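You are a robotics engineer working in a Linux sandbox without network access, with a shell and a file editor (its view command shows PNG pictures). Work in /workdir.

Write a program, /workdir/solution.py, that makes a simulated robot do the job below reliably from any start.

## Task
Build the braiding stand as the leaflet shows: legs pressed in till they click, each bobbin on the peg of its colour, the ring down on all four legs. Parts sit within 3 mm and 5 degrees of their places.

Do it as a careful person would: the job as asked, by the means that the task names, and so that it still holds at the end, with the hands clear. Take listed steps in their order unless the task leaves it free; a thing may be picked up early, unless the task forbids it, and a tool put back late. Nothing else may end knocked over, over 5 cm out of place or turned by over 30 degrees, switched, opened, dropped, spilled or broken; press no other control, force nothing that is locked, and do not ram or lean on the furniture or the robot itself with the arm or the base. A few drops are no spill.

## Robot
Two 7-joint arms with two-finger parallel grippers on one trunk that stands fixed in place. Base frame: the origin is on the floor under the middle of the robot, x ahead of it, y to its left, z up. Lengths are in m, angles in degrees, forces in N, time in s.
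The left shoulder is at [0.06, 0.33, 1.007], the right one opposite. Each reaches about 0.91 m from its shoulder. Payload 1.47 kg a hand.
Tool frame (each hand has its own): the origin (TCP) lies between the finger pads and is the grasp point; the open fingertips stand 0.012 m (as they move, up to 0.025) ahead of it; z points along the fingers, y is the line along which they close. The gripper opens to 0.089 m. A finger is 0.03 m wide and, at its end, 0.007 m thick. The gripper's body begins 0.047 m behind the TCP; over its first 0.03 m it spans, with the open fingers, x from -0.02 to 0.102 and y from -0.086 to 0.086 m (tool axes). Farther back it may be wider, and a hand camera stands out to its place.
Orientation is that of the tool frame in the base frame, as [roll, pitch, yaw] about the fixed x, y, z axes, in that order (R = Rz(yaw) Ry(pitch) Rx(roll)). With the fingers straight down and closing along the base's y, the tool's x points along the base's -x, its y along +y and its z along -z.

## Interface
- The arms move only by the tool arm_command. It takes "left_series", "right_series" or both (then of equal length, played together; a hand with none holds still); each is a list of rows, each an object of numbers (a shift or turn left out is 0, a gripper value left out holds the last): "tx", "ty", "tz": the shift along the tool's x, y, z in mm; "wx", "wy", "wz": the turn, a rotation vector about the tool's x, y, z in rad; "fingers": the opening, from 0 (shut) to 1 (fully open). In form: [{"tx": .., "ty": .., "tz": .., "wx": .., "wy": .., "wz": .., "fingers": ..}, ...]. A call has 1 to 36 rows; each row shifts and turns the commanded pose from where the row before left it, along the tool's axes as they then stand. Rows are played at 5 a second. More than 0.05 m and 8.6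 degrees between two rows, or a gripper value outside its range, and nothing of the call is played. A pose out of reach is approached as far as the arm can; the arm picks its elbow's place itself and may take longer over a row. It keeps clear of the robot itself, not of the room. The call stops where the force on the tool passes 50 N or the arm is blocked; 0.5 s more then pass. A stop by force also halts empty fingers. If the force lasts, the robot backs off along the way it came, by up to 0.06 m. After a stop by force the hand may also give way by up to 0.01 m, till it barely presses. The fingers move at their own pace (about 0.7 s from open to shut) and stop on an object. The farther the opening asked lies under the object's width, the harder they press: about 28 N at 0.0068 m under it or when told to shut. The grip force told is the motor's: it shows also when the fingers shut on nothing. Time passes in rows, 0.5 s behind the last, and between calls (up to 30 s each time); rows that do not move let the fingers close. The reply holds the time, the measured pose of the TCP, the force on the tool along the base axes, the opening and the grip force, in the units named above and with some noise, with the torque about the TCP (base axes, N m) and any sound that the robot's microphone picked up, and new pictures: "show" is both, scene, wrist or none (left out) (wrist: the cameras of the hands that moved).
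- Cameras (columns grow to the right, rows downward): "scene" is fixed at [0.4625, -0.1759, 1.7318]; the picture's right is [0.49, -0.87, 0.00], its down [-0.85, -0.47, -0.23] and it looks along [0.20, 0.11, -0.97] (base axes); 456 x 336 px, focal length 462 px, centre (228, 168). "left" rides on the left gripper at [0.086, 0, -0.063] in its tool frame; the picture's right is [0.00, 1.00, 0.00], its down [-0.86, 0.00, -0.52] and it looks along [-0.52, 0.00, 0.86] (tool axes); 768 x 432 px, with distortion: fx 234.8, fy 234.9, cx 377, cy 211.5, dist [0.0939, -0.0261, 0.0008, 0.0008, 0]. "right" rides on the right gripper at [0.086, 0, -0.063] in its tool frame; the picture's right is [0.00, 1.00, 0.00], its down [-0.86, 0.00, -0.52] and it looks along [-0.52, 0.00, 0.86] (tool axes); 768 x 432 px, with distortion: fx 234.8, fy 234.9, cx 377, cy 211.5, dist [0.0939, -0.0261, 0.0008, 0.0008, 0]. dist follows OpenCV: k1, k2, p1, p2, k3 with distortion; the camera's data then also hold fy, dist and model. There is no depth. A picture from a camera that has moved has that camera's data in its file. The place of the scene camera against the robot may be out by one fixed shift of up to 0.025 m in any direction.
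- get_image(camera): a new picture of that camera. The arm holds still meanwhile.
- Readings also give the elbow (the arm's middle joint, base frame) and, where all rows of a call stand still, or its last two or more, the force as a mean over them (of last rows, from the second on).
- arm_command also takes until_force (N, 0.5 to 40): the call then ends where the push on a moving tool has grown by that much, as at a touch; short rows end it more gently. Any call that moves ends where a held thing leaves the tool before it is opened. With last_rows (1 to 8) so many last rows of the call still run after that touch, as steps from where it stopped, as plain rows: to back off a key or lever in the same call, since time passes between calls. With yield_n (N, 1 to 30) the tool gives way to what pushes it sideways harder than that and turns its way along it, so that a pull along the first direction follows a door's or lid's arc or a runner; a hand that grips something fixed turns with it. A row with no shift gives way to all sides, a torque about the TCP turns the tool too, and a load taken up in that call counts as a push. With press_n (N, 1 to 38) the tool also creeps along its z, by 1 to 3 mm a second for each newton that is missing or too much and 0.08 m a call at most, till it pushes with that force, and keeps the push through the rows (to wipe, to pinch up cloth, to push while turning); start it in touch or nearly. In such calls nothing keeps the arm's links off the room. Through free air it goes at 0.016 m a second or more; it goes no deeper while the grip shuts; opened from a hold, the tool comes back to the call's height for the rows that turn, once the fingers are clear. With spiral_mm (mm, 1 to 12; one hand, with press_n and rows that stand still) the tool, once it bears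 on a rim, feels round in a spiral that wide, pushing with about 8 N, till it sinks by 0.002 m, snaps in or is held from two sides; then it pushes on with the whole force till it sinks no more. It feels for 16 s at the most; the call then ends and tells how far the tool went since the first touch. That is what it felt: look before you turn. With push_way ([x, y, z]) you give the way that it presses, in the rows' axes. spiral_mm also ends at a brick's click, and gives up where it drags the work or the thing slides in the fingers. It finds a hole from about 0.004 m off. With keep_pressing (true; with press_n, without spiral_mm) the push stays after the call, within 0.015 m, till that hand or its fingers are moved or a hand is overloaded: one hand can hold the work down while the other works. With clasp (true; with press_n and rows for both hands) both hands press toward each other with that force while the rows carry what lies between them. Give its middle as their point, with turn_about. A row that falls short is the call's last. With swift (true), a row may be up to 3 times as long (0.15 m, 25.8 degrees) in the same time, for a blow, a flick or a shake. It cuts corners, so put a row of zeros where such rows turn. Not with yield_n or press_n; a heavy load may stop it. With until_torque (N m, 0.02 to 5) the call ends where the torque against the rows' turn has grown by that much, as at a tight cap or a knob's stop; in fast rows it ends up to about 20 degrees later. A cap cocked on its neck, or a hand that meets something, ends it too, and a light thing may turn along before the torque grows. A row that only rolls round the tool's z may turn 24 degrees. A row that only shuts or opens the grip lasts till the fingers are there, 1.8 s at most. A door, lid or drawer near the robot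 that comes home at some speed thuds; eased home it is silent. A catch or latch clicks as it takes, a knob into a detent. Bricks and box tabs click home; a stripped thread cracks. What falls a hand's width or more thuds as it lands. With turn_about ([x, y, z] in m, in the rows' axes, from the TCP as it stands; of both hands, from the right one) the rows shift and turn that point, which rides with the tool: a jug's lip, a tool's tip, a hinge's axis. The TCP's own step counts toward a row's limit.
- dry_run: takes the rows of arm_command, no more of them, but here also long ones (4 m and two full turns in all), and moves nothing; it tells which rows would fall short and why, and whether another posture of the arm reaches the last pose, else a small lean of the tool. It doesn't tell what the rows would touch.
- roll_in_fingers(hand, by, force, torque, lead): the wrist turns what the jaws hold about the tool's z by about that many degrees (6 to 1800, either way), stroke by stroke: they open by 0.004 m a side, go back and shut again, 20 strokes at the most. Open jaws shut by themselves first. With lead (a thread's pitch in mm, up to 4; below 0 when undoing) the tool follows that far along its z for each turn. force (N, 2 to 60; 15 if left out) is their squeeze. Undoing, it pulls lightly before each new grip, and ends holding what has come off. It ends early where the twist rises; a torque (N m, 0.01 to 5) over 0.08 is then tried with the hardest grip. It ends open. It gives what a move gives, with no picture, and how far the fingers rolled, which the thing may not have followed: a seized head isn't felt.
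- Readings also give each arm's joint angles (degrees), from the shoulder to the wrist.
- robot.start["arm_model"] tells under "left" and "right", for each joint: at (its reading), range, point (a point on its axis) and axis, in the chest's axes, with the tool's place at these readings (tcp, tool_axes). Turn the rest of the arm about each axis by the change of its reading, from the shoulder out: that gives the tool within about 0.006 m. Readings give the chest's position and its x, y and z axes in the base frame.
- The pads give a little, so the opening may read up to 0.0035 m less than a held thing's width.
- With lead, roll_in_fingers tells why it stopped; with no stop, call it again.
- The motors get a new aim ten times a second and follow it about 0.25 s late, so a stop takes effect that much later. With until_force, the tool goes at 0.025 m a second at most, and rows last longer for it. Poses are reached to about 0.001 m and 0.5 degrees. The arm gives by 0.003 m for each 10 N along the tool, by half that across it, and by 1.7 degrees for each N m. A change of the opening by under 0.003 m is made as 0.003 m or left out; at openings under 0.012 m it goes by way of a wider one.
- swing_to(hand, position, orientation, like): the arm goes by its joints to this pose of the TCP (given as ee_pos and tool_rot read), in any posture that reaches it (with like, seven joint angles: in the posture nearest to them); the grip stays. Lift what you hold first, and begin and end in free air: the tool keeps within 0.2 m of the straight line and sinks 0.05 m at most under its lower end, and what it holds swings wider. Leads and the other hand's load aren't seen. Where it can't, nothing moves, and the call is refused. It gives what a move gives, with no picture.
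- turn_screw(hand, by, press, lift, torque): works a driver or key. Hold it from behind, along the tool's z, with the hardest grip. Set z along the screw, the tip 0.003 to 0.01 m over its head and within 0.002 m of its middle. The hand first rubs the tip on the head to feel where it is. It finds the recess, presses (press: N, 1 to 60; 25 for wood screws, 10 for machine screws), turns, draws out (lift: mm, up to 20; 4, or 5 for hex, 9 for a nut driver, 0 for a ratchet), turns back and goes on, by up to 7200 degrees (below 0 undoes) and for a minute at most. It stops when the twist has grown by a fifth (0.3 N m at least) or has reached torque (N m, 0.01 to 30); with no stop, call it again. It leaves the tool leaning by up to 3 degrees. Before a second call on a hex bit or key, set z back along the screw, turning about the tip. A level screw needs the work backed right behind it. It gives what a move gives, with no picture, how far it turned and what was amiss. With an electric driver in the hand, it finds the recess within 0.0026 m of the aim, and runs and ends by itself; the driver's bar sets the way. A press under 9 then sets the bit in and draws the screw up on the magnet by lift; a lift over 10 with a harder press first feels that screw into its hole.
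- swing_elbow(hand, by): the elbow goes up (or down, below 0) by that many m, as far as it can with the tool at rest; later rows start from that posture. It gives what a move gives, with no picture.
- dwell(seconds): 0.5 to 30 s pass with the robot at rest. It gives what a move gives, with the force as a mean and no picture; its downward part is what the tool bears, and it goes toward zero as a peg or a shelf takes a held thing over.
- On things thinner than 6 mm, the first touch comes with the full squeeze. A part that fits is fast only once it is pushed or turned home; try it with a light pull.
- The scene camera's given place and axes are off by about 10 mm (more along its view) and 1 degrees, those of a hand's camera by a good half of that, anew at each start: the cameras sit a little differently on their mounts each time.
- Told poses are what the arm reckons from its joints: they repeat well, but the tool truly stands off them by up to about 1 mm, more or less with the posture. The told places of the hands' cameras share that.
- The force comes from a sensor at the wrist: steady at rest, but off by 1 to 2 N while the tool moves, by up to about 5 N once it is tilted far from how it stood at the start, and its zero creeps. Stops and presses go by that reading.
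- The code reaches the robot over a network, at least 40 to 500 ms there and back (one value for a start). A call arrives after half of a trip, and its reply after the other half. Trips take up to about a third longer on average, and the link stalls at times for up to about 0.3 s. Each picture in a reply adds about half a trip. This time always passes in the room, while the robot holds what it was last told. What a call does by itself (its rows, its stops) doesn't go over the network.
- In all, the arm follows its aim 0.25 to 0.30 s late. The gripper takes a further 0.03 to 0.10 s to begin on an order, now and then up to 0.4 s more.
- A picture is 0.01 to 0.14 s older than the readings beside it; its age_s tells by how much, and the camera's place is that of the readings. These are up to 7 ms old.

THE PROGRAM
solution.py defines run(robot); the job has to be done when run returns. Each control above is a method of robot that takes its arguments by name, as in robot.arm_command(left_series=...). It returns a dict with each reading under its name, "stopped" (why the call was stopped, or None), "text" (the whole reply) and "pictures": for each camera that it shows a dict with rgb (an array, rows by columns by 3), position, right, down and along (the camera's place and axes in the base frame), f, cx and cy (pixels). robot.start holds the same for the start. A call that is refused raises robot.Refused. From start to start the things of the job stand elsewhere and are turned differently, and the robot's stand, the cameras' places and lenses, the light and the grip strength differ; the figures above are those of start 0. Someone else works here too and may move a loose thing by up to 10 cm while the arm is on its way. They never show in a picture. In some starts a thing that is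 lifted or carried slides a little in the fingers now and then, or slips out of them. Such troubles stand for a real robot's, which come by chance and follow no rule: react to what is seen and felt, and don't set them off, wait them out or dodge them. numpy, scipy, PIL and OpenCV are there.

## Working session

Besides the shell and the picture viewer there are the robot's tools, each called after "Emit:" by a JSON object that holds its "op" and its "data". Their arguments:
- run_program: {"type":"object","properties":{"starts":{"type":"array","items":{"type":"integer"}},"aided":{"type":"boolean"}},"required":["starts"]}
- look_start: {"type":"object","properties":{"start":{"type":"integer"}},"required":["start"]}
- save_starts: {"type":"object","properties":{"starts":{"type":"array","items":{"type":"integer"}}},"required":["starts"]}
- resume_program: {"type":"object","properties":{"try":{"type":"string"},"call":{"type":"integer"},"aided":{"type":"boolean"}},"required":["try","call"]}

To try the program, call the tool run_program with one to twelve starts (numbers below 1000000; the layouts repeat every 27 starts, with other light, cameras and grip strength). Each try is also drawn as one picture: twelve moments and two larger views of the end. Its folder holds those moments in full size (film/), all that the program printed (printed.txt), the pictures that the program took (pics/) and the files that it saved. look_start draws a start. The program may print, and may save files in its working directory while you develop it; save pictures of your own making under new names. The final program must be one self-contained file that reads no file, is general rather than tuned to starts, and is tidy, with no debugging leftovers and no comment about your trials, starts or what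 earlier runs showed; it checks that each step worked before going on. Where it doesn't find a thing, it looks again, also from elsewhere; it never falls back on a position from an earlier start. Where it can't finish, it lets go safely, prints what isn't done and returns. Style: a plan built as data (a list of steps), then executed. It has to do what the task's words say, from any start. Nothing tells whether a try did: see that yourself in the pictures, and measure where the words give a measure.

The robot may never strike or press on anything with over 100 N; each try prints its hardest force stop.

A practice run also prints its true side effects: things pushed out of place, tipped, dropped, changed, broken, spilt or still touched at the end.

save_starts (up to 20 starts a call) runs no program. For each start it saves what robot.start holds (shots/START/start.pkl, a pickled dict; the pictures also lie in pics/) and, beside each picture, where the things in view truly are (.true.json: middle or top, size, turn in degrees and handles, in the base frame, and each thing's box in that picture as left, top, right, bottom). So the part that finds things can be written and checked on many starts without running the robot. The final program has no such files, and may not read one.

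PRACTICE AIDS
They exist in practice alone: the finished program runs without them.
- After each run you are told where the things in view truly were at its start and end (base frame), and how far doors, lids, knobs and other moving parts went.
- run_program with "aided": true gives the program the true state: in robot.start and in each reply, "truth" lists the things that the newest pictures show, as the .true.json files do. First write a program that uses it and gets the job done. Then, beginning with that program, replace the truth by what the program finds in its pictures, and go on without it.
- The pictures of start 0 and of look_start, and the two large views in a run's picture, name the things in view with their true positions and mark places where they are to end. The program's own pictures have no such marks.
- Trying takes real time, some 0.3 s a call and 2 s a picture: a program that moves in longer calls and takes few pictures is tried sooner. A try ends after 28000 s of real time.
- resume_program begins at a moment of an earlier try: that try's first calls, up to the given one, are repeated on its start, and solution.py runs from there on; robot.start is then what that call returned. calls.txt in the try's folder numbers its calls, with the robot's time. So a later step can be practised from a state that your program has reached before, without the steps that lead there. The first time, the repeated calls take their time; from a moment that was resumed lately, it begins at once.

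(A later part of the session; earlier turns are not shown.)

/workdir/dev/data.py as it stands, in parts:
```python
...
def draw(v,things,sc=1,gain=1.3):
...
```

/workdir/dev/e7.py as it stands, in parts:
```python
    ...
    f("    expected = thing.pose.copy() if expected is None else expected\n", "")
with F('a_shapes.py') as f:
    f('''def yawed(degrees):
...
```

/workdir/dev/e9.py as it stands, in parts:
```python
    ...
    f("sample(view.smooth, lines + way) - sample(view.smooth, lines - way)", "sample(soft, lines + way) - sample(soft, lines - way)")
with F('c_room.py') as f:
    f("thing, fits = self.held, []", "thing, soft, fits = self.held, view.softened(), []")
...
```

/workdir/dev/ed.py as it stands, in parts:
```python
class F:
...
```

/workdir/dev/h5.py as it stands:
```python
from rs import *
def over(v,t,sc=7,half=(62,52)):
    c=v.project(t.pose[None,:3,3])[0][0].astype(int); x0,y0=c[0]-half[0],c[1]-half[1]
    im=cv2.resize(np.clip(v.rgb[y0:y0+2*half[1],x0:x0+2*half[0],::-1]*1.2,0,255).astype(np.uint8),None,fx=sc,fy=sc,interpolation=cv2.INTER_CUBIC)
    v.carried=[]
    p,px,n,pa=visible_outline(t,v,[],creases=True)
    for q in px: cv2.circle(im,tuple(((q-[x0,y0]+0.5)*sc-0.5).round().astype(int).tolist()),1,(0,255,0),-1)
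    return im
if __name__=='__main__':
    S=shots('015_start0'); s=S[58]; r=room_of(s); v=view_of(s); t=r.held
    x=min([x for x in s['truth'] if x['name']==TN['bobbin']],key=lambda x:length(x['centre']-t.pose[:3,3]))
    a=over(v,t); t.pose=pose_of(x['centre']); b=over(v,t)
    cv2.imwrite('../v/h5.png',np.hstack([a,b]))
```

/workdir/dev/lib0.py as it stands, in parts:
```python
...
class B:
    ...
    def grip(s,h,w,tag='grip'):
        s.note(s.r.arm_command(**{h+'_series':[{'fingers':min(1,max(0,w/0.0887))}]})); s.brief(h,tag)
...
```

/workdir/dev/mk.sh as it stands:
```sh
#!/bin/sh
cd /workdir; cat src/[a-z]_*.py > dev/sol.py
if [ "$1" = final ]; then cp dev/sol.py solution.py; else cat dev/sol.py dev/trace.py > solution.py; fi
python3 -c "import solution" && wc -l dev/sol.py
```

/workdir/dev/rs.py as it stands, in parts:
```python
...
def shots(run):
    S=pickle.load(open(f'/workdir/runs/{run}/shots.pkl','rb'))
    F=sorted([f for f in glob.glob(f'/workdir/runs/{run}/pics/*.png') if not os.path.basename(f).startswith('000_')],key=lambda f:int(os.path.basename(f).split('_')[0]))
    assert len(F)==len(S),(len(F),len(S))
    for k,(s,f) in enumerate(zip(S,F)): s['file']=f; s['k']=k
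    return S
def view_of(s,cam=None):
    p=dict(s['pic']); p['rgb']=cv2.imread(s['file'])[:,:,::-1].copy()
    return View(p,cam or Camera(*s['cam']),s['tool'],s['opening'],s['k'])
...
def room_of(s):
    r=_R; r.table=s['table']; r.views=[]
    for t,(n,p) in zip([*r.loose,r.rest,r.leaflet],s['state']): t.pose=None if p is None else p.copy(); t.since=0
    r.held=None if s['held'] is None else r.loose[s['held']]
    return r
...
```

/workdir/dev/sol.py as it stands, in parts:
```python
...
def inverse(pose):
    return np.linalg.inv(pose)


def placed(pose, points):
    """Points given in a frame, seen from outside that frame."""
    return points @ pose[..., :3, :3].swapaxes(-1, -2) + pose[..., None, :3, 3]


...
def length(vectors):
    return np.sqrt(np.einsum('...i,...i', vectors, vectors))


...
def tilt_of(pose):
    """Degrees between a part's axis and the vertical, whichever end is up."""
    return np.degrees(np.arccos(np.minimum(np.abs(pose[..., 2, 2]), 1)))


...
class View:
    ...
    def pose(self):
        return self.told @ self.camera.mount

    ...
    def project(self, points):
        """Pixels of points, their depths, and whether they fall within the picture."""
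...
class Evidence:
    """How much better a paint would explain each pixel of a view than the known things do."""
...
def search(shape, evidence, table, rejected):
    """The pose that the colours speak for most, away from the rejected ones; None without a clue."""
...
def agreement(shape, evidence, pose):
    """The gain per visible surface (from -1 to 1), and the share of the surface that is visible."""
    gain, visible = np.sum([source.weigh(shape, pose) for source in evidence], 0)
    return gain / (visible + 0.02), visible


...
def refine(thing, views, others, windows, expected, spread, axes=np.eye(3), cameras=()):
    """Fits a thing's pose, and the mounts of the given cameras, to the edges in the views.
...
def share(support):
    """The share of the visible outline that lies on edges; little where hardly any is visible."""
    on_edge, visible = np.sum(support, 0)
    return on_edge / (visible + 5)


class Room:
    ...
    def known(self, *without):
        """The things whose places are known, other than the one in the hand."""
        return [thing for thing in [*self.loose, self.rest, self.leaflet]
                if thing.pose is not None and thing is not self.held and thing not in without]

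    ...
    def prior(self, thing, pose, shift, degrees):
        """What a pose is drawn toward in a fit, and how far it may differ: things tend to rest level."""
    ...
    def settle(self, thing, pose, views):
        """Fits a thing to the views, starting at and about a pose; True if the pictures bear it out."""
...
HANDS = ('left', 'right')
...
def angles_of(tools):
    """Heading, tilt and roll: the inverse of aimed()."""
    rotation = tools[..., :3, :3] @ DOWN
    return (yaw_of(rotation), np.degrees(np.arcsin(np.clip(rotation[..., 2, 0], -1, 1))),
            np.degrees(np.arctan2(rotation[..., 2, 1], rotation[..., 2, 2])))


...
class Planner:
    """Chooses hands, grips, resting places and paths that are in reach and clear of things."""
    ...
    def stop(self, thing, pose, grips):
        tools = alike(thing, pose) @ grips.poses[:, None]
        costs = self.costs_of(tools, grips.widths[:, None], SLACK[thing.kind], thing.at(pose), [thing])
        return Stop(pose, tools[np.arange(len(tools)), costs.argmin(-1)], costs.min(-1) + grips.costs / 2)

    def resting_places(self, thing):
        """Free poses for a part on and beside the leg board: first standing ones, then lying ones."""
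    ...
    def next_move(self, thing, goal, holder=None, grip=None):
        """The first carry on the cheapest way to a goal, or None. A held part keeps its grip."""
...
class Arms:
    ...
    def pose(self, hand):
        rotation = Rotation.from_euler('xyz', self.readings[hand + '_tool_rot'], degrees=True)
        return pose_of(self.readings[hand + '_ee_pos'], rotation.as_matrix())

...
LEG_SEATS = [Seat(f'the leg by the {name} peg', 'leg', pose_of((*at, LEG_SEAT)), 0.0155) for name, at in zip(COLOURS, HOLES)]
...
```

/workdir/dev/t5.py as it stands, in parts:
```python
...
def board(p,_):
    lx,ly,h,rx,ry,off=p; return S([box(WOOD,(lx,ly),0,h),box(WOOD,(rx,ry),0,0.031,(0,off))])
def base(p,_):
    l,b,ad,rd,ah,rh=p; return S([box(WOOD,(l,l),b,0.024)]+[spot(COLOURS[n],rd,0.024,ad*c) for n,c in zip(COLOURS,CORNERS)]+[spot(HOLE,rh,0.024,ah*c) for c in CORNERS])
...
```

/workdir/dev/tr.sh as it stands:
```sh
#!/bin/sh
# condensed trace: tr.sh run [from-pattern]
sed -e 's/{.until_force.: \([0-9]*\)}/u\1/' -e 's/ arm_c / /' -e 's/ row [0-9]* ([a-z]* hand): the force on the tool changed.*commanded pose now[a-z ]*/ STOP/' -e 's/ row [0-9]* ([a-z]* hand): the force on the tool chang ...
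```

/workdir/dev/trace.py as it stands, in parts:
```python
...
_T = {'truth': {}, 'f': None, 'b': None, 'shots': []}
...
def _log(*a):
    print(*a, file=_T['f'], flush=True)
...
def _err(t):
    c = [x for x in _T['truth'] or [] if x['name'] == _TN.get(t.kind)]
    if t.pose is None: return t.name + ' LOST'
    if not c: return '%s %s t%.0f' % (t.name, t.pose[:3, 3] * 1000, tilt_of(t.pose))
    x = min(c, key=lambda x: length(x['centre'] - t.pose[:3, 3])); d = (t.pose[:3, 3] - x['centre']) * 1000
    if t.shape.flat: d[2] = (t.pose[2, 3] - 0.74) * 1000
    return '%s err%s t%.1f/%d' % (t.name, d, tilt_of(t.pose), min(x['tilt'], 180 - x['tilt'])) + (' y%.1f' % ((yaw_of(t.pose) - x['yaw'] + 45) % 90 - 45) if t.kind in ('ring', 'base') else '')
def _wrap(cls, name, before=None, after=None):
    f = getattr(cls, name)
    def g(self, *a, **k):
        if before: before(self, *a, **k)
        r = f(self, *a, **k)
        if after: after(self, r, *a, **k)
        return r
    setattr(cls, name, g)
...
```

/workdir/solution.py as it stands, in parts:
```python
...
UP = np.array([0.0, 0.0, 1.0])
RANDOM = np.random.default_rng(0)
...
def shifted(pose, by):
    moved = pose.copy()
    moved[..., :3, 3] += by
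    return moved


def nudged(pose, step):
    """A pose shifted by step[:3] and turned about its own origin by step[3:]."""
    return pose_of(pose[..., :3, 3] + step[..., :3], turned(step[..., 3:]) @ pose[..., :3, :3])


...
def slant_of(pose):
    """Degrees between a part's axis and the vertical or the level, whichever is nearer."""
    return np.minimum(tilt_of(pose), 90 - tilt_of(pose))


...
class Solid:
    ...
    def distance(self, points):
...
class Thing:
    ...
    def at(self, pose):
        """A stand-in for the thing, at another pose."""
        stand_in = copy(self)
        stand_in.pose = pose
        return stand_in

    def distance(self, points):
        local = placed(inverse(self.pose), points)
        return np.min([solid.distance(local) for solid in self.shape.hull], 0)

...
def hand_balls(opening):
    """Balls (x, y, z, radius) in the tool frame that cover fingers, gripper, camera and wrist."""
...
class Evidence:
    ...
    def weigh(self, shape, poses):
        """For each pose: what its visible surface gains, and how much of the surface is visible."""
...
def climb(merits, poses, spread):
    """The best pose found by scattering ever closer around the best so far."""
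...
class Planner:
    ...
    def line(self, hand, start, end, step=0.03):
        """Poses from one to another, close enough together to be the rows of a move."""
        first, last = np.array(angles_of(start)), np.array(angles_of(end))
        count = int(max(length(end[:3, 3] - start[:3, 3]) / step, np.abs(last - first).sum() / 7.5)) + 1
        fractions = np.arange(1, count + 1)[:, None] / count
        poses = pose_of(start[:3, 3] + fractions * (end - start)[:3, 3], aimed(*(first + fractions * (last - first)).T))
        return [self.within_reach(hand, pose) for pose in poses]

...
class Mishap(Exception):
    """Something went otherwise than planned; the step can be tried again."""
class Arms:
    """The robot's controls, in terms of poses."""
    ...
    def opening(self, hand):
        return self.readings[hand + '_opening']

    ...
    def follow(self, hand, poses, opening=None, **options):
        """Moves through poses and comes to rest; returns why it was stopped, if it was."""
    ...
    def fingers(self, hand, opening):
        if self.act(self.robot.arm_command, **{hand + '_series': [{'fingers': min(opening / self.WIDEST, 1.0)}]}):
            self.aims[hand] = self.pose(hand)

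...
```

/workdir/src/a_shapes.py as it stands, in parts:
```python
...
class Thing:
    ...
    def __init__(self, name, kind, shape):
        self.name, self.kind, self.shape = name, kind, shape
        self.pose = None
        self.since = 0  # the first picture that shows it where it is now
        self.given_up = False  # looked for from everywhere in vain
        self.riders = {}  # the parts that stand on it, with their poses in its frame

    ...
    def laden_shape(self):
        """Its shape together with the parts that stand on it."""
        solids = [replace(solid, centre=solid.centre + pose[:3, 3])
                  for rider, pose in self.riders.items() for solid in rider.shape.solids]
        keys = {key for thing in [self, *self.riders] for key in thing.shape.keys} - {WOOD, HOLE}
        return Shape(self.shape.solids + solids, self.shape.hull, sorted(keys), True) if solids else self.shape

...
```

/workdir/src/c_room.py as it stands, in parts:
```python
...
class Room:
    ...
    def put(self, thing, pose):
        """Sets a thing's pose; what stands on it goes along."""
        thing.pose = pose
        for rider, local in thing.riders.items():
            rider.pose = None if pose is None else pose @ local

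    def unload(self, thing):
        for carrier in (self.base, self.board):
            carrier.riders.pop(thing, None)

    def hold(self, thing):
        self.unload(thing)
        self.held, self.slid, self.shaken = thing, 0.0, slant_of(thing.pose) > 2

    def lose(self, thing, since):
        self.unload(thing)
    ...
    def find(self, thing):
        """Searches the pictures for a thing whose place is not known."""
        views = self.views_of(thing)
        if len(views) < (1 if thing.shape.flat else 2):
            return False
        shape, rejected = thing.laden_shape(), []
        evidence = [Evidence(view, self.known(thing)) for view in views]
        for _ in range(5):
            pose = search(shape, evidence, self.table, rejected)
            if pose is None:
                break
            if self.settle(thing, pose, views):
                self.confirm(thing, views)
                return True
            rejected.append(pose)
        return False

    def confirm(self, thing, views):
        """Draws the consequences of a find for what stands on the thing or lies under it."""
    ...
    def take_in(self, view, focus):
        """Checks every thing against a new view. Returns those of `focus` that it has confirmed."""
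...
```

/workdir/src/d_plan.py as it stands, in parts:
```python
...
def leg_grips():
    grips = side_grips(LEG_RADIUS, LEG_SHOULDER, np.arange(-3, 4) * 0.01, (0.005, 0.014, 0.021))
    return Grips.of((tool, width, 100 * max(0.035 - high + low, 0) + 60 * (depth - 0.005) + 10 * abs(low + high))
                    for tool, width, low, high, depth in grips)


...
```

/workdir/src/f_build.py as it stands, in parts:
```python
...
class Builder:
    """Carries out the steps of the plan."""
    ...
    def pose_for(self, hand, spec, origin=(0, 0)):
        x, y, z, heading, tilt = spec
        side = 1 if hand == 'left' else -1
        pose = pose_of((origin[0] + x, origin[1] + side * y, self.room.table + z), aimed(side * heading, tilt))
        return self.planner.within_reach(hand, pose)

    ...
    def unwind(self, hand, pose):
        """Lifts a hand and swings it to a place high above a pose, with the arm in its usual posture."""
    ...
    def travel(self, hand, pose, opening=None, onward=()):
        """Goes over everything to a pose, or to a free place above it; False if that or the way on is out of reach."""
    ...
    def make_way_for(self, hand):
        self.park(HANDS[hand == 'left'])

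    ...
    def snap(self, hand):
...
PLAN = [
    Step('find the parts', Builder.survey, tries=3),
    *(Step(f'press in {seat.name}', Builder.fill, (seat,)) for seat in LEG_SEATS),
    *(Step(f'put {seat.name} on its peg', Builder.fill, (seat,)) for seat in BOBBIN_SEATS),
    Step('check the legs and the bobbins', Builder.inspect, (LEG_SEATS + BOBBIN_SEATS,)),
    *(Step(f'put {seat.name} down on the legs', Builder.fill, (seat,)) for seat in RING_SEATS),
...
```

```bash
cd /workdir; dev/tr.sh 027_start31 | sed -n '/left the tool/,/== check the legs/p' | cut -c1-170 | tail -48; echo; dev/tr.sh 027_start33 | sed -n '/== check the whole/,$p' | grep -vE "^[0-9]+ " | cut -c1-330 | head -60
```

```text
208 395s l 15 [.5815 .0258 .8575|-26.7 39.8 -0.1] o0.0 F [-0.4 0.4 0.9] J [39 21 -6 129 13 -10 -6] row 15 (left hand): the held thing left the tool; the commanded pose is
 MISHAP the red bobbin has slipped out of the fingers
 find 0 red bobbin LOST
210 397s l 4 [.5810 .0260 .9200|-26.6 39.8 -0.1] o0.0 F [-0.5 0.5 0.5]
211 400s l 7 [.6298 .0223 .9202|-44.8 25.0 -0.2] o88.9 F [-0.2 0.4 0.5]
 look 50 
 find 1 red bobbin LOST
214 402s l 2 [.6300 .0221 .9401|-44.8 25.0 -0.1] o88.9 F [0.1 0.2 0.5]
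215 405s l 13 [.5197 .0319 .9395|4.6 52.1 0.3] o88.9 F [-0.9 0.7 0.6] J [122 27 -88 133 -53 11 98] 
 look 51 
 find 2 red bobbin err[-0.5 1.4 0. ] t0.0/0
 CHOOSE red bobbin left cost 3.4 final [.6035 .0876 .7759|-90.0 40.0 -0.0] [.5817 .0269 .8005|-30.0 40.0 0.0] .0356
218 411s l 16 [.6036 .0880 .9391|-90.1 39.9 0.2] o52.6 F [0. 0.1 0.5] J [25 62 -50 50 -97 -90 76] 
 look 52 red bobbin err[-0.3 1.3 0. ] t0.0/0
220 416s l 6 u6 [.6035 .0870 .8460|-90.1 39.9 0.2] o52.6 F [0.1 -0.2 0.3]
 look 53 red bobbin err[-0.2 1.3 0. ] t0.0/0
222 418s l 2 [.6033 .0872 .8358|-90.1 40.4 -0.0] o52.6 F [0.2 -0.2 0.3]
223 422s l 4 u6 [.6039 .0875 .7755|-90.2 39.9 0.2] o52.6 F [0. 0. 0.4]
224 423s l 1 [.6039 .0874 .7758|-90.2 39.9 0.2] o35.5 F [0.1 0. 0.4]
225 425s l 6 [.6042 .0870 .8260|-90.2 39.9 0.2] o35.5 F [0.4 -0.1 -0.2]
 held 54 0.68 red bobbin err[-1. 0.2 3.2] t0.2/2 chg [-0.2 0.4 -0. -0. -0. -0. ]
 look 54 
 CHOOSE red bobbin left cost 0.4 final [.6042 .0870 .8260|-90.2 39.9 0.2] [.5820 .0266 .8005|-24.2 40.0 0.0] .0355
228 430s l 11 [.5818 .0269 .8555|-24.0 39.9 -0.2] o35.5 F [-0.4 0.6 0.2] J [63 32 -48 113 -91 -20 104] 
229 431s l 2 u6 [.5825 .0270 .8510|-24.1 39.8 -0.3] o35.5 F [-0.5 0.5 0.1]
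 held 55 0.67 red bobbin err[-1.5 1.7 3.2] t0.3/2 chg [-0.4 1.1 -0. -0. -0. 0. ]
 look 55 base err[-0.7 1.7 0.2] t0.1/0 y0.1
 slide_in [.5830 .0261 .8002|-24.4 40.0 0.0]
231 434s l 2 u5 [.5836 .0260 .8323|-24.1 39.8 -0.2] o35.5 F [-0.5 0.3 0.2]
232 436s l 31 u8 [.5826 .0257 .8229|-24.1 39.8 -0.2] o35.5 F [-1.4 0.8 0.5] J STOP
233 438s l 10 {'press_n': 9} [.5829 .0257 .8033|-24.0 40.0 -0.3] o35.5 F [-1.7 0.9 8.7]
234 440s l 13 u4 [.5831 .0258 .8030|-24.1 40.1 -0.2] o35.5 F [-0.3 0.5 0.5] J STOP
235 441s l 16 u16 [.5828 .0257 .8030|-24.1 40.3 -0.1] o35.5 F [-0.4 0.4 0.8] J STOP
236 442s l 1 [.5829 .0257 .8029|-24.2 40.3 -0.1] o42.5 F [-0.5 0.5 0.8]
237 444s l 5 [.5831 .0253 .8729|-24.0 40.2 -0.4] o42.5 F [-0.7 0.4 0.3]
 look 56 base [658.9 -48.2 740. ] t0; red bobbin [584.7 25.9 786.9] t0
 PRESS the red bobbin [0. 2.7 0.1] False
240 447s l 6 [.5919 .0224 .8637|-29.7 11.4 -0.1] o0.0 F [0.2 0. 0.3]
 look 57 base [660. -48. 740.4] t0; red bobbin [585.7 26.1 785.4] t0
242 449s l 3 [.5922 .0225 .8420|-30.2 10.5 0.2] o0.0 F [0.1 0.6 0.3]
243 450s l 8 u4 [.5918 .0220 .8419|-30.2 10.5 0.2] o0.0 F [0. 0. 0.2]
244 451s l 5 [.5906 .0231 .8547|-30.1 10.5 0.2] o0.0 F [0. 0. 0.1]
 look 58 
 MISHAP the fingertips have missed the red bobbin
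== check the legs and the bobbins

== check the whole stand
 look 70 base [656.5 -157.7 739.9] t0; ?leg [691.6 -200.1 805.9] t0; leg [698.9 -122.6 805.2] t0; ?leg [614.2 -192.8 805.9] t0; ?leg [621.4 -115.4 805.6] t0; green bobbin [723.5 -238.5 784. ] t0; ?blue bobbin [737.3 -90.8 783.5] t0; yellow bobbin [575.7 -224.7 783.6] t0; red bobbin [589.6 -76.9 784.4] t0; ring [656.5 -157.7 858.
 look 71 base [658.3 -156.8 739.8] t0; leg [693.5 -199. 805.8] t0; ?leg [700.6 -121.6 805.1] t0; leg [616. -192. 805.8] t0; ?leg [623.1 -114.5 805.5] t0; green bobbin [725.5 -237.4 783.3] t0; ?blue bobbin [738.9 -89.6 783.3] t0; yellow bobbin [577.7 -223.9 783.1] t0; ?red bobbin [591.1 -76.2 784.3] t0; ring [658.3 -156.8 857.7] 
 look 72 base [657.8 -157.5 739.8] t0; ?leg [692.8 -199.9 805.8] t0; ?leg [700.2 -122.4 805.1] t0; ?leg [615.4 -192.5 805.8] t0; ?leg [622.8 -115. 805.5] t0; ?green bobbin [724.6 -238.4 783.3] t0; blue bobbin [738.7 -90.7 784.3] t0; ?yellow bobbin LOST; red bobbin [591. -76.6 783.9] t0; ring [657.8 -157.5 858.7] t0 LOST yellow b
 MISHAP the yellow bobbin is not where it was
 find 1 yellow bobbin LOST
 look 73 
 find 2 yellow bobbin LOST
 look 74 
 find 3 yellow bobbin LOST
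 look 75 
 find 4 yellow bobbin LOST
 look 76 
 find 5 yellow bobbin LOST
 look 77 
 find 6 yellow bobbin LOST
 look 78 
 find 7 yellow bobbin LOST
 look 79 
 find 8 yellow bobbin LOST
 look 80 
 find 8 yellow bobbin LOST
 look 81 
 find 8 yellow bobbin LOST
 look 82 
 find 8 yellow bobbin LOST
 look 83 
 find 8 yellow bobbin LOST
 look 84 
 find 8 yellow bobbin LOST
 look 85 
 find 8 yellow bobbin LOST
 look 86 
 find 8 yellow bobbin LOST
 look 87 
 find 8 yellow bobbin LOST
 look 88 
 find 8 yellow bobbin LOST
 find 8 yellow bobbin LOST
 look 89 
 find 8 yellow bobbin LOST
 look 90 
 find 8 yellow bobbin LOST
 look 91 
 find 8 yellow bobbin LOST
 look 92 
 find 8 yellow bobbin LOST
 look 93 
 find 8 yellow bobbin LOST
 look 94 
 find 8 yellow bobbin LOST
 look 95 
 find 8 yellow bobbin LOST
 look 96 
 find 8 yellow bobbin LOST
 look 97 
 find 8 yellow bobbin LOST
 look 98 
 find 8 yellow bobbin LOST
 look 99 
```

```bash
cd /workdir/dev; cat > q5.py <<'E'
from rs import *
from h5 import over
np.set_printoptions(precision=2,suppress=True)
S=shots('027_start33'); print(len(S))
r=room_of(S[71]); t=r.bobbins['yellow']; p0=t.pose.copy(); ims=[]
for k in range(70,86):
    v=view_of(S[k]); t.pose=p0.copy(); o=r.known(t)
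    g=agreement(t.shape,[Evidence(v,o)],p0); tr=copy(t); sup=refine(tr,[v],o,(6,4,3,2),*r.prior(t,p0,0.002,2))
    print(k,S[k]['hand'],g,sup,round(share(sup),2))
    if k in (71,72,73,75,77,78):
        c=v.project(p0[None,:3,3])[0][0].astype(int); im=draw(v,[t],4)[max(4*c[1]-200,0):4*c[1]+200,4*c[0]-200:4*c[0]+200]; ims.append(cv2.resize(im,(400,400)))
cv2.imwrite('../v/q5.png',np.vstack([np.hstack(ims[:3]),np.hstack(ims[3:])]))
V=[view_of(S[k]) for k in range(72,80)]; t.pose=None
ev=[Evidence(v,r.known(t)) for v in V]; rej=[]
for _ in range(5):
    p=search(t.shape,ev,r.table,rej); print(p[:3,3]*1000,tilt_of(p),agreement(t.shape,ev,p),r.settle(t,p,V)); rej.append(p); t.pose=None
print(r.settle(t,p0,V),agreement(t.shape,ev,p0))
E
python3 q5.py
```

```text
123
70 right (np.float64(0.24509090141538392), np.float64(0.15638372186499588)) [[48 80]] 0.56
71 right (np.float64(0.036474148280079846), np.float64(0.2708617133603125)) [[47 80]] 0.55
72 left (np.float64(-0.035476201790761226), np.float64(0.07393896076603476)) [[16 35]] 0.4
73 left (np.float64(0.11731233711073126), np.float64(0.05106858372636754)) [[19 20]] 0.76
74 left (np.float64(-0.027943516027597533), np.float64(0.07572378617679024)) [[20 34]] 0.51
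75 left (np.float64(0.0), np.float64(0.0)) [[0 0]] 0.0
76 left (np.float64(0.0), np.float64(0.0)) [[0 0]] 0.0
77 right (np.float64(0.2316984572054012), np.float64(0.11396099512313591)) [[35 43]] 0.73
78 right (np.float64(0.40715937827591064), np.float64(0.1490129922965366)) [[44 65]] 0.63
79 right (np.float64(0.22463958043047833), np.float64(0.20504549800899738)) [[33 62]] 0.49
80 right (np.float64(0.12125857663998471), np.float64(0.2559521588072822)) [[36 75]] 0.45
81 left (np.float64(0.0), np.float64(0.0)) [[0 0]] 0.0
82 left (np.float64(0.0), np.float64(0.0)) [[2 3]] 0.25
83 left (np.float64(0.18860074625060522), np.float64(0.20315469740804226)) [[50 58]] 0.79
84 left (np.float64(0.4969506851488664), np.float64(0.13088810696633227)) [[39 66]] 0.55
85 right (np.float64(0.11521760446570259), np.float64(0.13833617178856375)) [[30 48]] 0.57Traceback (most recent call last):
  File "/workdir/dev/q5.py", line 16, in <module>
    p=search(t.shape,ev,r.table,rej); print(p[:3,3]*1000,tilt_of(p),agreement(t.shape,ev,p),r.settle(t,p,V)); rej.append(p); t.pose=None
                                            ~^^^^^^
TypeError: 'NoneType' object is not subscriptable
```

View /workdir/v/q5.png

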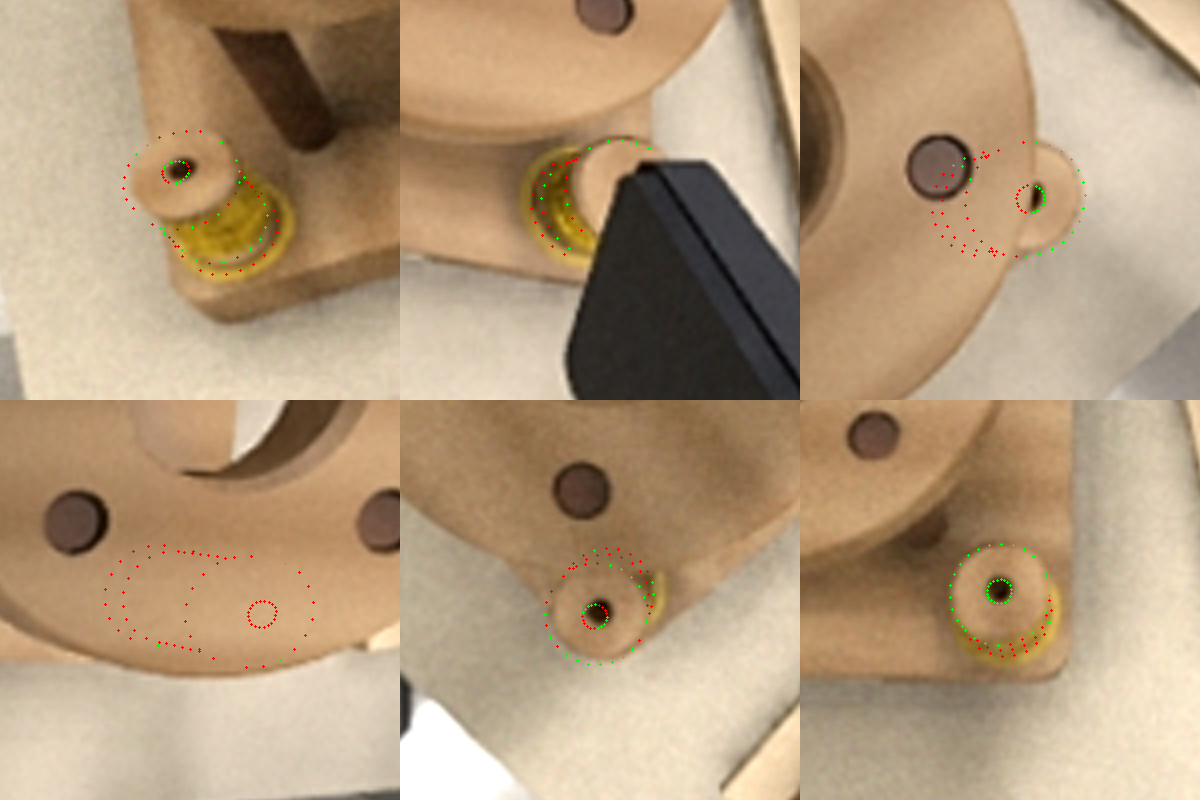

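```bash
cd /workdir/dev; cat > q6.py <<'E'
from rs import *
import time
np.set_printoptions(precision=1,suppress=True,linewidth=200)
sh={'left':np.array([0.06,0.33,1.007]),'right':np.array([0.06,-0.33,1.007])}; P=None
for run,k,xy in (('025_start14',29,(0.533,0.026)),('025_start18',57,(0.63,-0.022)),('025_start25',37,(0.6,-0.007))):
    s=shots(run)[k]; r=room_of(s); P=P or Planner(r,sh)
    t=min([t for t in r.legs if t.pose is not None],key=lambda t:length(t.pose[:2,3]-xy)); g=P.grips['leg']
    st=P.stop(t,t.pose,g); ok=np.isfinite(st.costs)
    print(run,'grips',[(HANDS[h][0],i,np.array(angles_of(st.tools[h,i])).round().tolist(),(1000*g.poses[i][:3,3]).round().tolist(),round(st.costs[h,i],1)) for h,i in zip(*np.nonzero(ok))][:8])
    for layer in P.resting_places(t):
        print(' layer',len(layer),[int(np.isfinite(P.stop(t,p,g).costs+st.costs).sum()) for p in layer])
    for seat in LEG_SEATS:
        t0=time.time(); m=P.next_move(t,r.base.pose@seat.pose); print(seat.name,m and (m.cost,m.final),'%.1fs'%(time.time()-t0))
E
python3 q6.py; ./tr.sh 025_start14 | grep -A14 "look 29" | cut -c1-150
```

```text
025_start14 grips [('l', np.int64(2), [-45.0, 0.0, -0.0], [21.0, -0.0, -30.0], np.float64(5.4)), ('l', np.int64(5), [-45.0, 0.0, -15.0], [21.0, -0.0, -20.0], np.float64(6.0)), ('l', np.int64(8), [-45.0, 0.0, -15.0], [21.0, -0.0, -10.0], np.float64(5.9)), ('l', np.int64(17), [-45.0, 0.0, 15.0], [21.0, 0.0, 20.0], np.float64(6.0)), ('l', np.int64(20), [-45.0, 0.0, -0.0], [21.0, 0.0, 30.0], np.float64(5.6)), ('l', np.int64(41), [-45.0, 10.0, -0.0], [21.0, 0.0, 34.0], np.float64(5.0)), ('l', np.int64(62), [-45.0, 20.0, -0.0], [20.0, 0.0, 37.0], np.float64(4.7)), ('l', np.int64(348), [-45.0, -20.0, 0.0], [-20.0, 0.0, 27.0], np.float64(6.8))]
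 layer 4 [0, 0, 0, 0]
 layer 12 [12, 13, 13, 13, 11, 11, 9, 11, 11, 11, 11, 10]
the leg by the green peg None 4.1s
the leg by the blue peg None 4.2s
the leg by the yellow peg None 4.5s
the leg by the red peg None 4.5s
025_start18 grips [('l', np.int64(14), [2.0, -0.0, 15.0], [21.0, 0.0, 10.0], np.float64(7.6)), ('l', np.int64(17), [2.0, -0.0, 0.0], [21.0, 0.0, 20.0], np.float64(5.3)), ('l', np.int64(20), [2.0, -0.0, 0.0], [21.0, 0.0, 30.0], np.float64(5.1)), ('l', np.int64(35), [2.0, 10.0, 0.0], [21.0, 0.0, 14.0], np.float64(4.9)), ('l', np.int64(38), [2.0, 10.0, 0.0], [21.0, 0.0, 24.0], np.float64(4.8)), ('l', np.int64(41), [2.0, 10.0, 0.0], [21.0, 0.0, 34.0], np.float64(4.6)), ('l', np.int64(56), [2.0, 20.0, 0.0], [20.0, 0.0, 17.0], np.float64(4.9)), ('l', np.int64(59), [2.0, 20.0, 0.0], [20.0, 0.0, 27.0], np.float64(5.0))]
 layer 4 [0, 0, 0, 0]
 layer 12 [19, 17, 17, 19, 17, 17, 10, 13, 13, 10, 10, 10]
the leg by the green peg None 3.9s
the leg by the blue peg None 3.9s
the leg by the yellow peg None 4.4s
the leg by the red peg None 4.3s
025_start25 grips [('l', np.int64(1), [-22.0, 6.0, -0.0], [14.0, -0.0, -30.0], np.float64(3.9)), ('l', np.int64(2), [-22.0, 6.0, -0.0], [21.0, -0.0, -30.0], np.float64(2.1)), ('l', np.int64(17), [-22.0, 6.0, -0.0], [21.0, 0.0, 20.0], np.float64(5.1)), ('l', np.int64(20), [-22.0, 6.0, -0.0], [21.0, 0.0, 30.0], np.float64(2.8)), ('l', np.int64(22), [-22.0, 16.0, -0.0], [14.0, -0.0, -28.0], np.float64(4.8)), ('l', np.int64(23), [-22.0, 16.0, -0.0], [21.0, -0.0, -26.0], np.float64(2.4)), ('l', np.int64(38), [-22.0, 16.0, -0.0], [21.0, 0.0, 24.0], np.float64(4.6)), ('l', np.int64(40), [-25.0, 15.0, 15.0], [14.0, 0.0, 32.0], np.float64(5.8))]
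 layer 4 [3, 3, 3, 3]
 layer 12 [13, 13, 14, 13, 13, 13, 13, 13, 13, 13, 13, 13]
the leg by the green peg None 4.3s
the leg by the blue peg None 4.2s
the leg by the yellow peg None 4.2s
the leg by the red peg (np.float64(12.408872821528588), True) 3.4s
 look 29 base err[-1.1 1. 2.4] t0.1/0 y-0.5; leg err[-1.4 0.8 2.1] t0.2/0
== press in the leg by the red peg
 MISHAP there is no way to bring the leg to its place
 find 0 leg LOST
125 234s l 3 [.6399 -.1488 .9207|-35.2 40.3 0.1] o29.6 F [0.8 -0.8 -1.4]
126 236s l 6 [.6460 -.0385 .9205|-45.2 25.0 -0.2] o88.8 F [0.7 -0.5 -0.5]
 look 30 
 find 1 leg LOST
129 238s l 2 [.6463 -.0377 .9413|-45.1 25.0 -0.1] o88.8 F [0.7 -0.4 -0.7]
130 241s l 13 [.5369 -.0285 .9419|5.0 52.0 -0.1] o88.8 F [0. -1.8 -2.3] J [60 12 -15 119 -74 35 110] 
 look 31 
 find 2 leg err[-2. 0.4 1.1] t90.0/90
 MISHAP there is no way to bring the leg to its place
 find 0 leg LOST
133 253s l 12 [.6464 -.0385 .9413|-44.9 25.0 0.0] o88.8 F [0.7 -0.5 -0.8] J [11 30 23 91 -9 36 -9] 
```

```bash
cd /workdir/dev; cat > q6.py <<'E'
from rs import *
import time
np.set_printoptions(precision=1,suppress=True,linewidth=200)
sh={'left':np.array([0.06,0.33,1.007]),'right':np.array([0.06,-0.33,1.007])}; P=None
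for run,k,xy in (('025_start14',29,(0.533,0.026)),):
    s=shots(run)[k]; r=room_of(s); P=P or Planner(r,sh)
    t=min([t for t in r.legs if t.pose is not None],key=lambda t:length(t.pose[:2,3]-xy)); g=P.grips['leg']
    goal=P.stop(t,r.base.pose@LEG_SEATS[3].pose,g); A,B=[[P.stop(t,p,g) for p in layer] for layer in P.resting_places(t)]
    ang=np.array(angles_of(g.poses))[1].round()
    def tl(st): return [sorted(set(ang[np.isfinite(st.costs[h])].astype(int).tolist())) for h in (0,1)]
    print('goal',tl(goal))
    for a in A: print('slot',a.pose[:3,3]*1000,tl(a),np.isfinite(a.costs+goal.costs).sum())
    for b in B: print('lie',b.pose[:3,3]*1000,b.pose[:2,2],tl(b),np.isfinite(b.costs+goal.costs).sum(),[int(np.isfinite(b.costs+a.costs).sum()) for a in A])
E
python3 q6.py
```

```text
goal [[-40, -30, -20, -10, 0, 10, 20, 30, 40, 50, 60], [-40, -30, -20, -10, 0, 10, 20, 30, 40, 50, 60]]
slot [569.7 156.6 814.8] [[-40, -30, -20, -10, 0, 10, 20, 30, 40, 50, 60], [-40, -30, -20, -10, 10, 20, 30, 40, 50, 60]] 291
slot [627.6 158.3 814.8] [[-40, -30, -20, -10, 0, 10, 20, 30, 40, 50, 60], [-40, -30, 10, 20, 30, 40, 50, 60]] 263
slot [685.6 160.  814.8] [[-40, -30, -20, -10, 0, 10, 20, 30, 40, 50, 60], [20, 30, 40, 50, 60]] 217
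slot [743.6 161.7 814.8] [[-40, -30, -20, -10, 10, 20, 30, 40, 50, 60], [40, 50, 60]] 193
lie [583.8 256.1 752.1] [1. 0.] [[-90, -80, -70, 70, 80], [-70]] 0 [0, 0, 0, 0]
lie [583.8 256.1 752.1] [0.9 0.5] [[-90, -80, -70, 70, 80], [-70]] 0 [0, 0, 0, 0]
lie [583.8 256.1 752.1] [0.5 0.9] [[-90, -80, -70, 70, 80], [-70]] 0 [0, 0, 0, 0]
lie [583.8 256.1 752.1] [-0.  1.] [[-90, -80, -70, 70, 80], [-70]] 0 [0, 0, 0, 0]
lie [583.8 256.1 752.1] [-0.5  0.9] [[-90, -80, -70, 70, 80], []] 0 [0, 0, 0, 0]
lie [583.8 256.1 752.1] [-0.9  0.5] [[-90, -80, -70, 70, 80], []] 0 [0, 0, 0, 0]
lie [653.7 258.1 752.1] [1. 0.] [[-90, -80, -70, 70, 80], []] 0 [0, 0, 0, 0]
lie [653.7 258.1 752.1] [0.9 0.5] [[-90, -80, -70, 70, 80], []] 0 [0, 0, 0, 0]
lie [653.7 258.1 752.1] [0.5 0.9] [[-90, -80, -70, 70, 80], []] 0 [0, 0, 0, 0]
lie [653.7 258.1 752.1] [-0.  1.] [[-90, -80, -70, 70, 80], []] 0 [0, 0, 0, 0]
lie [653.7 258.1 752.1] [-0.5  0.9] [[-90, -80, -70, 70, 80], []] 0 [0, 0, 0, 0]
lie [653.7 258.1 752.1] [-0.9  0.5] [[-90, -80, -70, 70, 80], []] 0 [0, 0, 0, 0]
```

```bash
cd /workdir/dev; cat ed.py; grep -h "held .* leg" ../runs/02[467]*/trace.txt | awk '{print $3}' | sort -n | awk '{a[NR]=$1} END{for(i=1;i<=16;i++) printf "%s ", a[i]; print "...", a[int(NR/2)], NR}'
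python3 - <<'E'
from ed import F
with F('d_plan.py') as f:
    f("np.arange(-3, 4) * 0.01, (0.005, 0.014, 0.021))","np.arange(-3, 4) * 0.01, (0.005, 0.014, 0.021, 0.0245))")
with F('a_shapes.py') as f:
    f("""        self.pose = None
        self.since = 0""","""        self.pose = self.last_pose = None
        self.since = 0""")
with F('c_room.py') as f:
    f("""        self.unload(thing)
        self.put(thing, None)
        for lost""","""        self.unload(thing)
        thing.last_pose = thing.pose
        self.put(thing, None)
        for lost""")
    f("""        shape, rejected = thing.laden_shape(), []
""","""        if thing.last_pose is not None and self.settle(thing, thing.last_pose, views):
            self.confirm(thing, views)
            return True
        shape, rejected = thing.laden_shape(), []
""")
E
cat > q6.py <<'E'
from rs import *
import time
np.set_printoptions(precision=1,suppress=True,linewidth=200)
sh={'left':np.array([0.06,0.33,1.007]),'right':np.array([0.06,-0.33,1.007])}; P=None
pd=lambda T:'[%.3f %.3f %.3f|%.0f %.0f %.0f]' % (*T[:3, 3], *angles_of(T))
for run,k,xy in (('025_start14',29,(0.533,0.026)),('025_start18',57,(0.63,-0.022)),('025_start25',37,(0.6,-0.007))):
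    s=shots(run)[k]; r=room_of(s); P=P or Planner(r,sh)
    t=min([t for t in r.legs if t.pose is not None],key=lambda t:length(t.pose[:2,3]-xy)); g=P.grips['leg']
    print(run,len(g.costs))
    for _ in range(4):
        t0=time.time(); m=P.next_move(t,r.base.pose@LEG_SEATS[3].pose); print('  ',m and (round(m.cost,1),m.final,m.hand,pd(m.take),pd(m.put),tilt_of(m.pose).round()),'%.1fs'%(time.time()-t0))
        if not m or m.final: break
        t.pose=m.pose
E
python3 q6.py
```

```text
class F:
    def __init__(s,name): s.n='/workdir/src/'+name; s.s=open(s.n).read()
    def __enter__(s): return s
    def __exit__(s,t,*a):
        if t is None: open(s.n,'w').write(s.s)
    def __call__(s,a,b):
        assert s.s.count(a)==1,(s.s.count(a),a)
        s.s=s.s.replace(a,b)
    def between(s,a,b,new):
        i=s.s.index(a); j=s.s.index(b,i) if b else len(s.s); s.s=s.s[:i]+new+s.s[j:]
0.32 0.35 0.36 0.37 0.37 0.39 0.4 0.43 0.5 0.55 0.58 0.58 0.58 0.58 0.58 0.59 ... 0.67 230
025_start14 448
   (np.float64(13.2), True, 'right', '[0.528 0.030 0.771|135 -40 0]', '[0.615 -0.079 0.815|15 50 0]', np.float64(0.0)) 4.4s
025_start18 448
   (np.float64(23.8), False, 'left', '[0.601 -0.024 0.775|2 -0 0]', '[0.561 0.205 0.775|0 0 -0]', np.float64(90.0)) 5.6s
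   (np.float64(9.8), True, 'left', '[0.603 0.205 0.772|0 -30 0]', '[0.618 -0.101 0.820|-45 60 -0]', np.float64(0.0)) 1.0s
025_start25 448
   (np.float64(12.4), True, 'right', '[0.569 0.001 0.792|149 -34 -18]', '[0.634 -0.030 0.837|30 60 -0]', np.float64(0.0)) 4.6s
```

```bash
cd /workdir/dev; grep "held .* leg" ../runs/02[467]*/trace.txt | awk '$4<0.52' | cut -c1-150
python3 - <<'E'
from ed import F
with F('b_vision.py') as f:
    f("""        self.balls = placed(tool, balls[:, :3]), balls[:, 3] + 0.0015
""","""        self.balls = np.c_[placed(tool, balls[:, :3]), balls[:, 3] + 0.0015]  # what hides things
""")
    f("centres, radii = self.balls[0] - self.eye, self.balls[1]","centres, radii = self.balls[:, :3] - self.eye, self.balls[:, 3]")
    f("""        local = placed(inverse(self.pose), self.balls[0])
        for (x, y, z), radius in zip(local, self.balls[1]):""","""        for (x, y, z), radius in zip(placed(inverse(self.pose), self.balls[:, :3]), self.balls[:, 3]):""")
E
cat xlib.py
```

```text
../runs/024_start3/trace.txt:   held 23 0.43 leg err[55.3  1.  -8.8] t0.2/0 chg [ -3.2  -0.3 -59.6   0.    0.    0. ]
../runs/024_start3/trace.txt:   held 24 0.37 leg err[ -2.    2.9 -42.7] t0.1/0 chg [ 0.5 -0.2 16.3  0.  -0.  -0. ]
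../runs/024_start3/trace.txt:   held 25 0.37 leg err[ -2.4   3.2 -44.1] t0.1/0 chg [-0.6  0.6 -1.4 -0.   0.  -0. ]
../runs/024_start3/trace.txt:   held 26 0.39 leg err[ -1.7   3.  -42.7] t0.1/0 chg [ 0.  -0.4  0.7 -0.   0.  -0. ]
../runs/024_start3/trace.txt:   held 36 0.5 leg err[-1.5  0.7 -2.9] t2.0/0 chg [-1.9 -0.8 -4.1 -0.6 -2.   0. ]
../runs/027_start27/trace.txt:   held 13 0.32 leg err[11.7 -0.1 44.9] t0.1/6 chg [0. 0. 0. 0. 0. 0.]
../runs/027_start27/trace.txt:   held 14 0.36 leg err[13.5  3.6 47.6] t0.3/3 chg [0. 0. 0. 0. 0. 0.]
../runs/027_start27/trace.txt:   held 15 0.4 leg err[14.3  1.  46.3] t0.3/3 chg [0. 0. 0. 0. 0. 0.]
../runs/027_start27/trace.txt:   held 16 0.35 leg err[14.7 -0.3 47.6] t0.3/1 chg [0. 0. 0. 0. 0. 0.]

np.set_printoptions(precision=1, suppress=True, linewidth=200)
class X:
    def __init__(s, robot, hand):
        s.robot, s.h, s.r = robot, hand, robot.start; s.f = open('log.txt', 'w'); s.aim = s.pose(); s.p0 = s.pose()
    def pose(s):
        return pose_of(s.r[s.h + '_ee_pos'], Rotation.from_euler('xyz', s.r[s.h + '_tool_rot'], degrees=True).as_matrix())
    def F(s): return np.array(s.r[s.h + '_wrist_force'])
    def M(s): return np.array(s.r[s.h + '_moment'])
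    def log(s, *a): print(*a, file=s.f, flush=True)
    def show(s, tag=''):
        ex = [x for x in s.r['text'].split('\n') if x.startswith(('heard', 'the ')) and 'joints allow' not in x]
        s.log(tag, '%.1fs' % s.r['time_s'], 'dp', gap(s.p0, s.pose()) * np.repeat([1000, 57.3], 3), 'aim', gap(s.p0, s.aim) * np.repeat([1000, 57.3], 3), 'F', s.F(), 'M', (s.M() * 100).round(), 'o%.1f' % (1000 * s.r[s.h + '_opening']), (s.r['stopped'] or '')[:80], *[e[:140] for e in ex])
    def go(s, poses, tag='', fingers=None, **o):
        rows = []
        for a, b in zip([s.aim, *poses], poses):
            st = gap(np.eye(4), inverse(a) @ b) * np.repeat([1000, 1], 3)
            rows.append(dict(zip(('tx', 'ty', 'tz', 'wx', 'wy', 'wz'), st.tolist())))
        if fingers is not None: rows[0]['fingers'] = fingers
        s.r = s.robot.arm_command(**{s.h + '_series': rows}, **o)
        s.aim = s.pose() if s.r['stopped'] else poses[-1]
        s.show(tag)
        return 'snap' in s.r['text']
```

```bash
cd /workdir/dev; python3 - <<'E'
from ed import F
with F('c_room.py') as f:
    f("""        self.slid, self.shaken = 0.0, False  # how far the held thing has slid, and whether it may well have turned
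""","""        self.slid, self.shaken = 0.0, False  # how far the held thing has slid, and whether it may well have turned
        self.examined = False  # whether it has been measured from aside
""")
    f("self.held, self.slid, self.shaken = thing, 0.0, slant_of(thing.pose) > 2","self.held, self.slid, self.shaken, self.examined = thing, 0.0, slant_of(thing.pose) > 2, False")
    f("""        quality, pose, _ = max(fits, key=lambda fit: fit[0])
        if quality > 0.4:
            self.slid += (thing.pose - pose)[:3, 3] @ up
            thing.pose = shifted(pose, min(self.slid, 0) * up)
            self.slid, self.shaken = max(self.slid, 0), False
        view.carried = [copy(thing)]
        return quality
""","""        quality, pose, swivel = max(fits, key=lambda fit: fit[0])
        if quality > 0.4:
            self.slid += (thing.pose - pose)[:3, 3] @ up
            thing.pose = shifted(pose, min(self.slid, 0) * up)
            self.slid, self.shaken = max(self.slid, 0), self.shaken and thing.kind == 'leg'
        if thing.kind == 'leg' and not self.examined:  # seen from its end, a leg that has shifted far is hard to judge
            self.shaken |= bool(quality < 0.5 or swivel or self.slid > 0.02)
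        view.carried = [copy(thing)]
        return quality

    def fit_held_from_aside(self, views, tool, opening):
        \"\"\"Fits the held thing to views of the other hand, wherever it is between the pads.\"\"\"
        thing, balls = self.held, hand_balls(opening)
        for view in views:
            view.balls, view.carried = np.vstack([view.balls, np.c_[placed(tool, balls[:, :3]), balls[:, 3]]]), []
        evidence = [Evidence(view, self.known()) for view in views]

        def merits(trials):
            from_pads = thing.shape.hull[0].distance(placed(inverse(trials), 0.005 * UP[None]))[:, 0]
            return sum(source.weigh(thing.shape, tool @ trials)[0] for source in evidence) - 10 * np.maximum(from_pads - 0.008, 0)

        spread = np.array([0.025, 0.0005, 0.025, 0.005, 0.4, 0.005])
        pose = tool @ climb(merits, nudged(inverse(tool) @ thing.pose, RANDOM.normal(size=(3000, 6)) * spread), 0.2 * spread)
        trial = thing.at(pose)
        quality = share(refine(trial, views, self.known(), (5, 3, 2), pose, spread * [0.2, 1, 0.2, 1, 0.2, 1], tool[:3, :3]))
        if quality > 0.5:
            self.slid = max(self.slid + (thing.pose - trial.pose)[2, 3], 0)
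            thing.pose = trial.pose
        self.shaken, self.examined = False, True
        return quality
""")
with F('f_build.py') as f:
    f("""SPARE_VIEWS = [""","""SHOW, SIDE_VIEWS = (-0.02, 0.05, 0.27, -10, 40), [(0, 0.17, 0.29, -80, 60), (-0.1, 0.17, 0.29, -50, 60)]
SPARE_VIEWS = [""")
    f("""        confirmed = self.room.take_in(self.snap(hand), focus)
        for thing""","""        shaken = self.room.shaken
        confirmed = self.room.take_in(self.snap(hand), focus)
        if self.holder and self.room.shaken and not shaken:
            raise Mishap(f'the {self.room.held.name} has shifted in the fingers')
        for thing""")
    f("""    def survey(self):""","""    def examine(self):
        \"\"\"Holds a leg up for the other hand's camera, to measure how it sits in the fingers.\"\"\"
        hand, other = self.holder, HANDS[self.holder == 'left']
        self.make_way_for(hand)
        self.unwind(hand, self.pose_for(hand, SHOW, self.middle))
        views = [self.snap(other) for spec in SIDE_VIEWS if self.travel(other, self.pose_for(other, spec, self.middle))]
        self.room.fit_held_from_aside(views or [self.snap(other)], self.arms.pose(hand), self.arms.opening(hand))
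        self.grip.poses[0] = inverse(self.room.held.pose) @ self.arms.pose(hand)
        self.make_way_for(hand)

    def survey(self):""")
    f("""        fits = seat is not None and self.room.held in""","""        if self.room.shaken and self.room.held.kind == 'leg':
            self.examine()
        fits = seat is not None and self.room.held in""")
E
cat >> trace.py <<'E'
_wrap(Room, 'fit_held_from_aside', after=lambda r, q, *a: _log('   ASIDE', round(q, 2), _err(r.held)))
E
cat > inject2.py <<'E'

# ===== DEV: legs taken out of place, as after a slide =====
_fingers = Arms.fingers
_take = Builder.take
def _taking(self, move, thing):
    if 'rng' not in _T: _T['rng'] = np.random.default_rng(int(self.robot.start['pictures']['scene']['rgb'].sum()))
    _T['off'] = thing.kind == 'leg' and tilt_of(thing.pose) < 3 and thing in self.room.board.riders and _T['rng'].random() < 0.6
    return _take(self, move, thing)
Builder.take = _taking
def _offset(self, hand, opening):
    if opening != 0 or not _T.get('off'): return _fingers(self, hand, opening)
    _T['off'] = False; rng = _T['rng']; tool = self.aims[hand]; P = _T['b'].planner
    drop, lat, sw = rng.uniform(0.02, 0.047), rng.uniform(-0.008, 0.008), rng.choice([0, 0, 0.1, -0.1, 0.25, -0.25, 0.4])
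    _log('   INJECTED SLIDE', round(drop, 3), round(lat, 3), sw)
    off = nudged(tool, np.r_[drop * UP + lat * np.cross(tool[:3, 1], UP), sw * tool[:3, 1]])
    self.follow(hand, P.line(hand, tool, off, 0.01)); _fingers(self, hand, 0)
    self.follow(hand, P.line(hand, off, shifted(off, 0.03 * UP), 0.006)); self.follow(hand, P.line(hand, self.aims[hand], shifted(tool, (0.03 + drop) * UP), 0.01))
Arms.fingers = _offset
_S = PLAN[:5]; PLAN[:] = _S
E
./mk.sh; cat inject2.py >> ../solution.py; cd ..; python3 -c "import solution"
```

```text
1903 dev/sol.py
```

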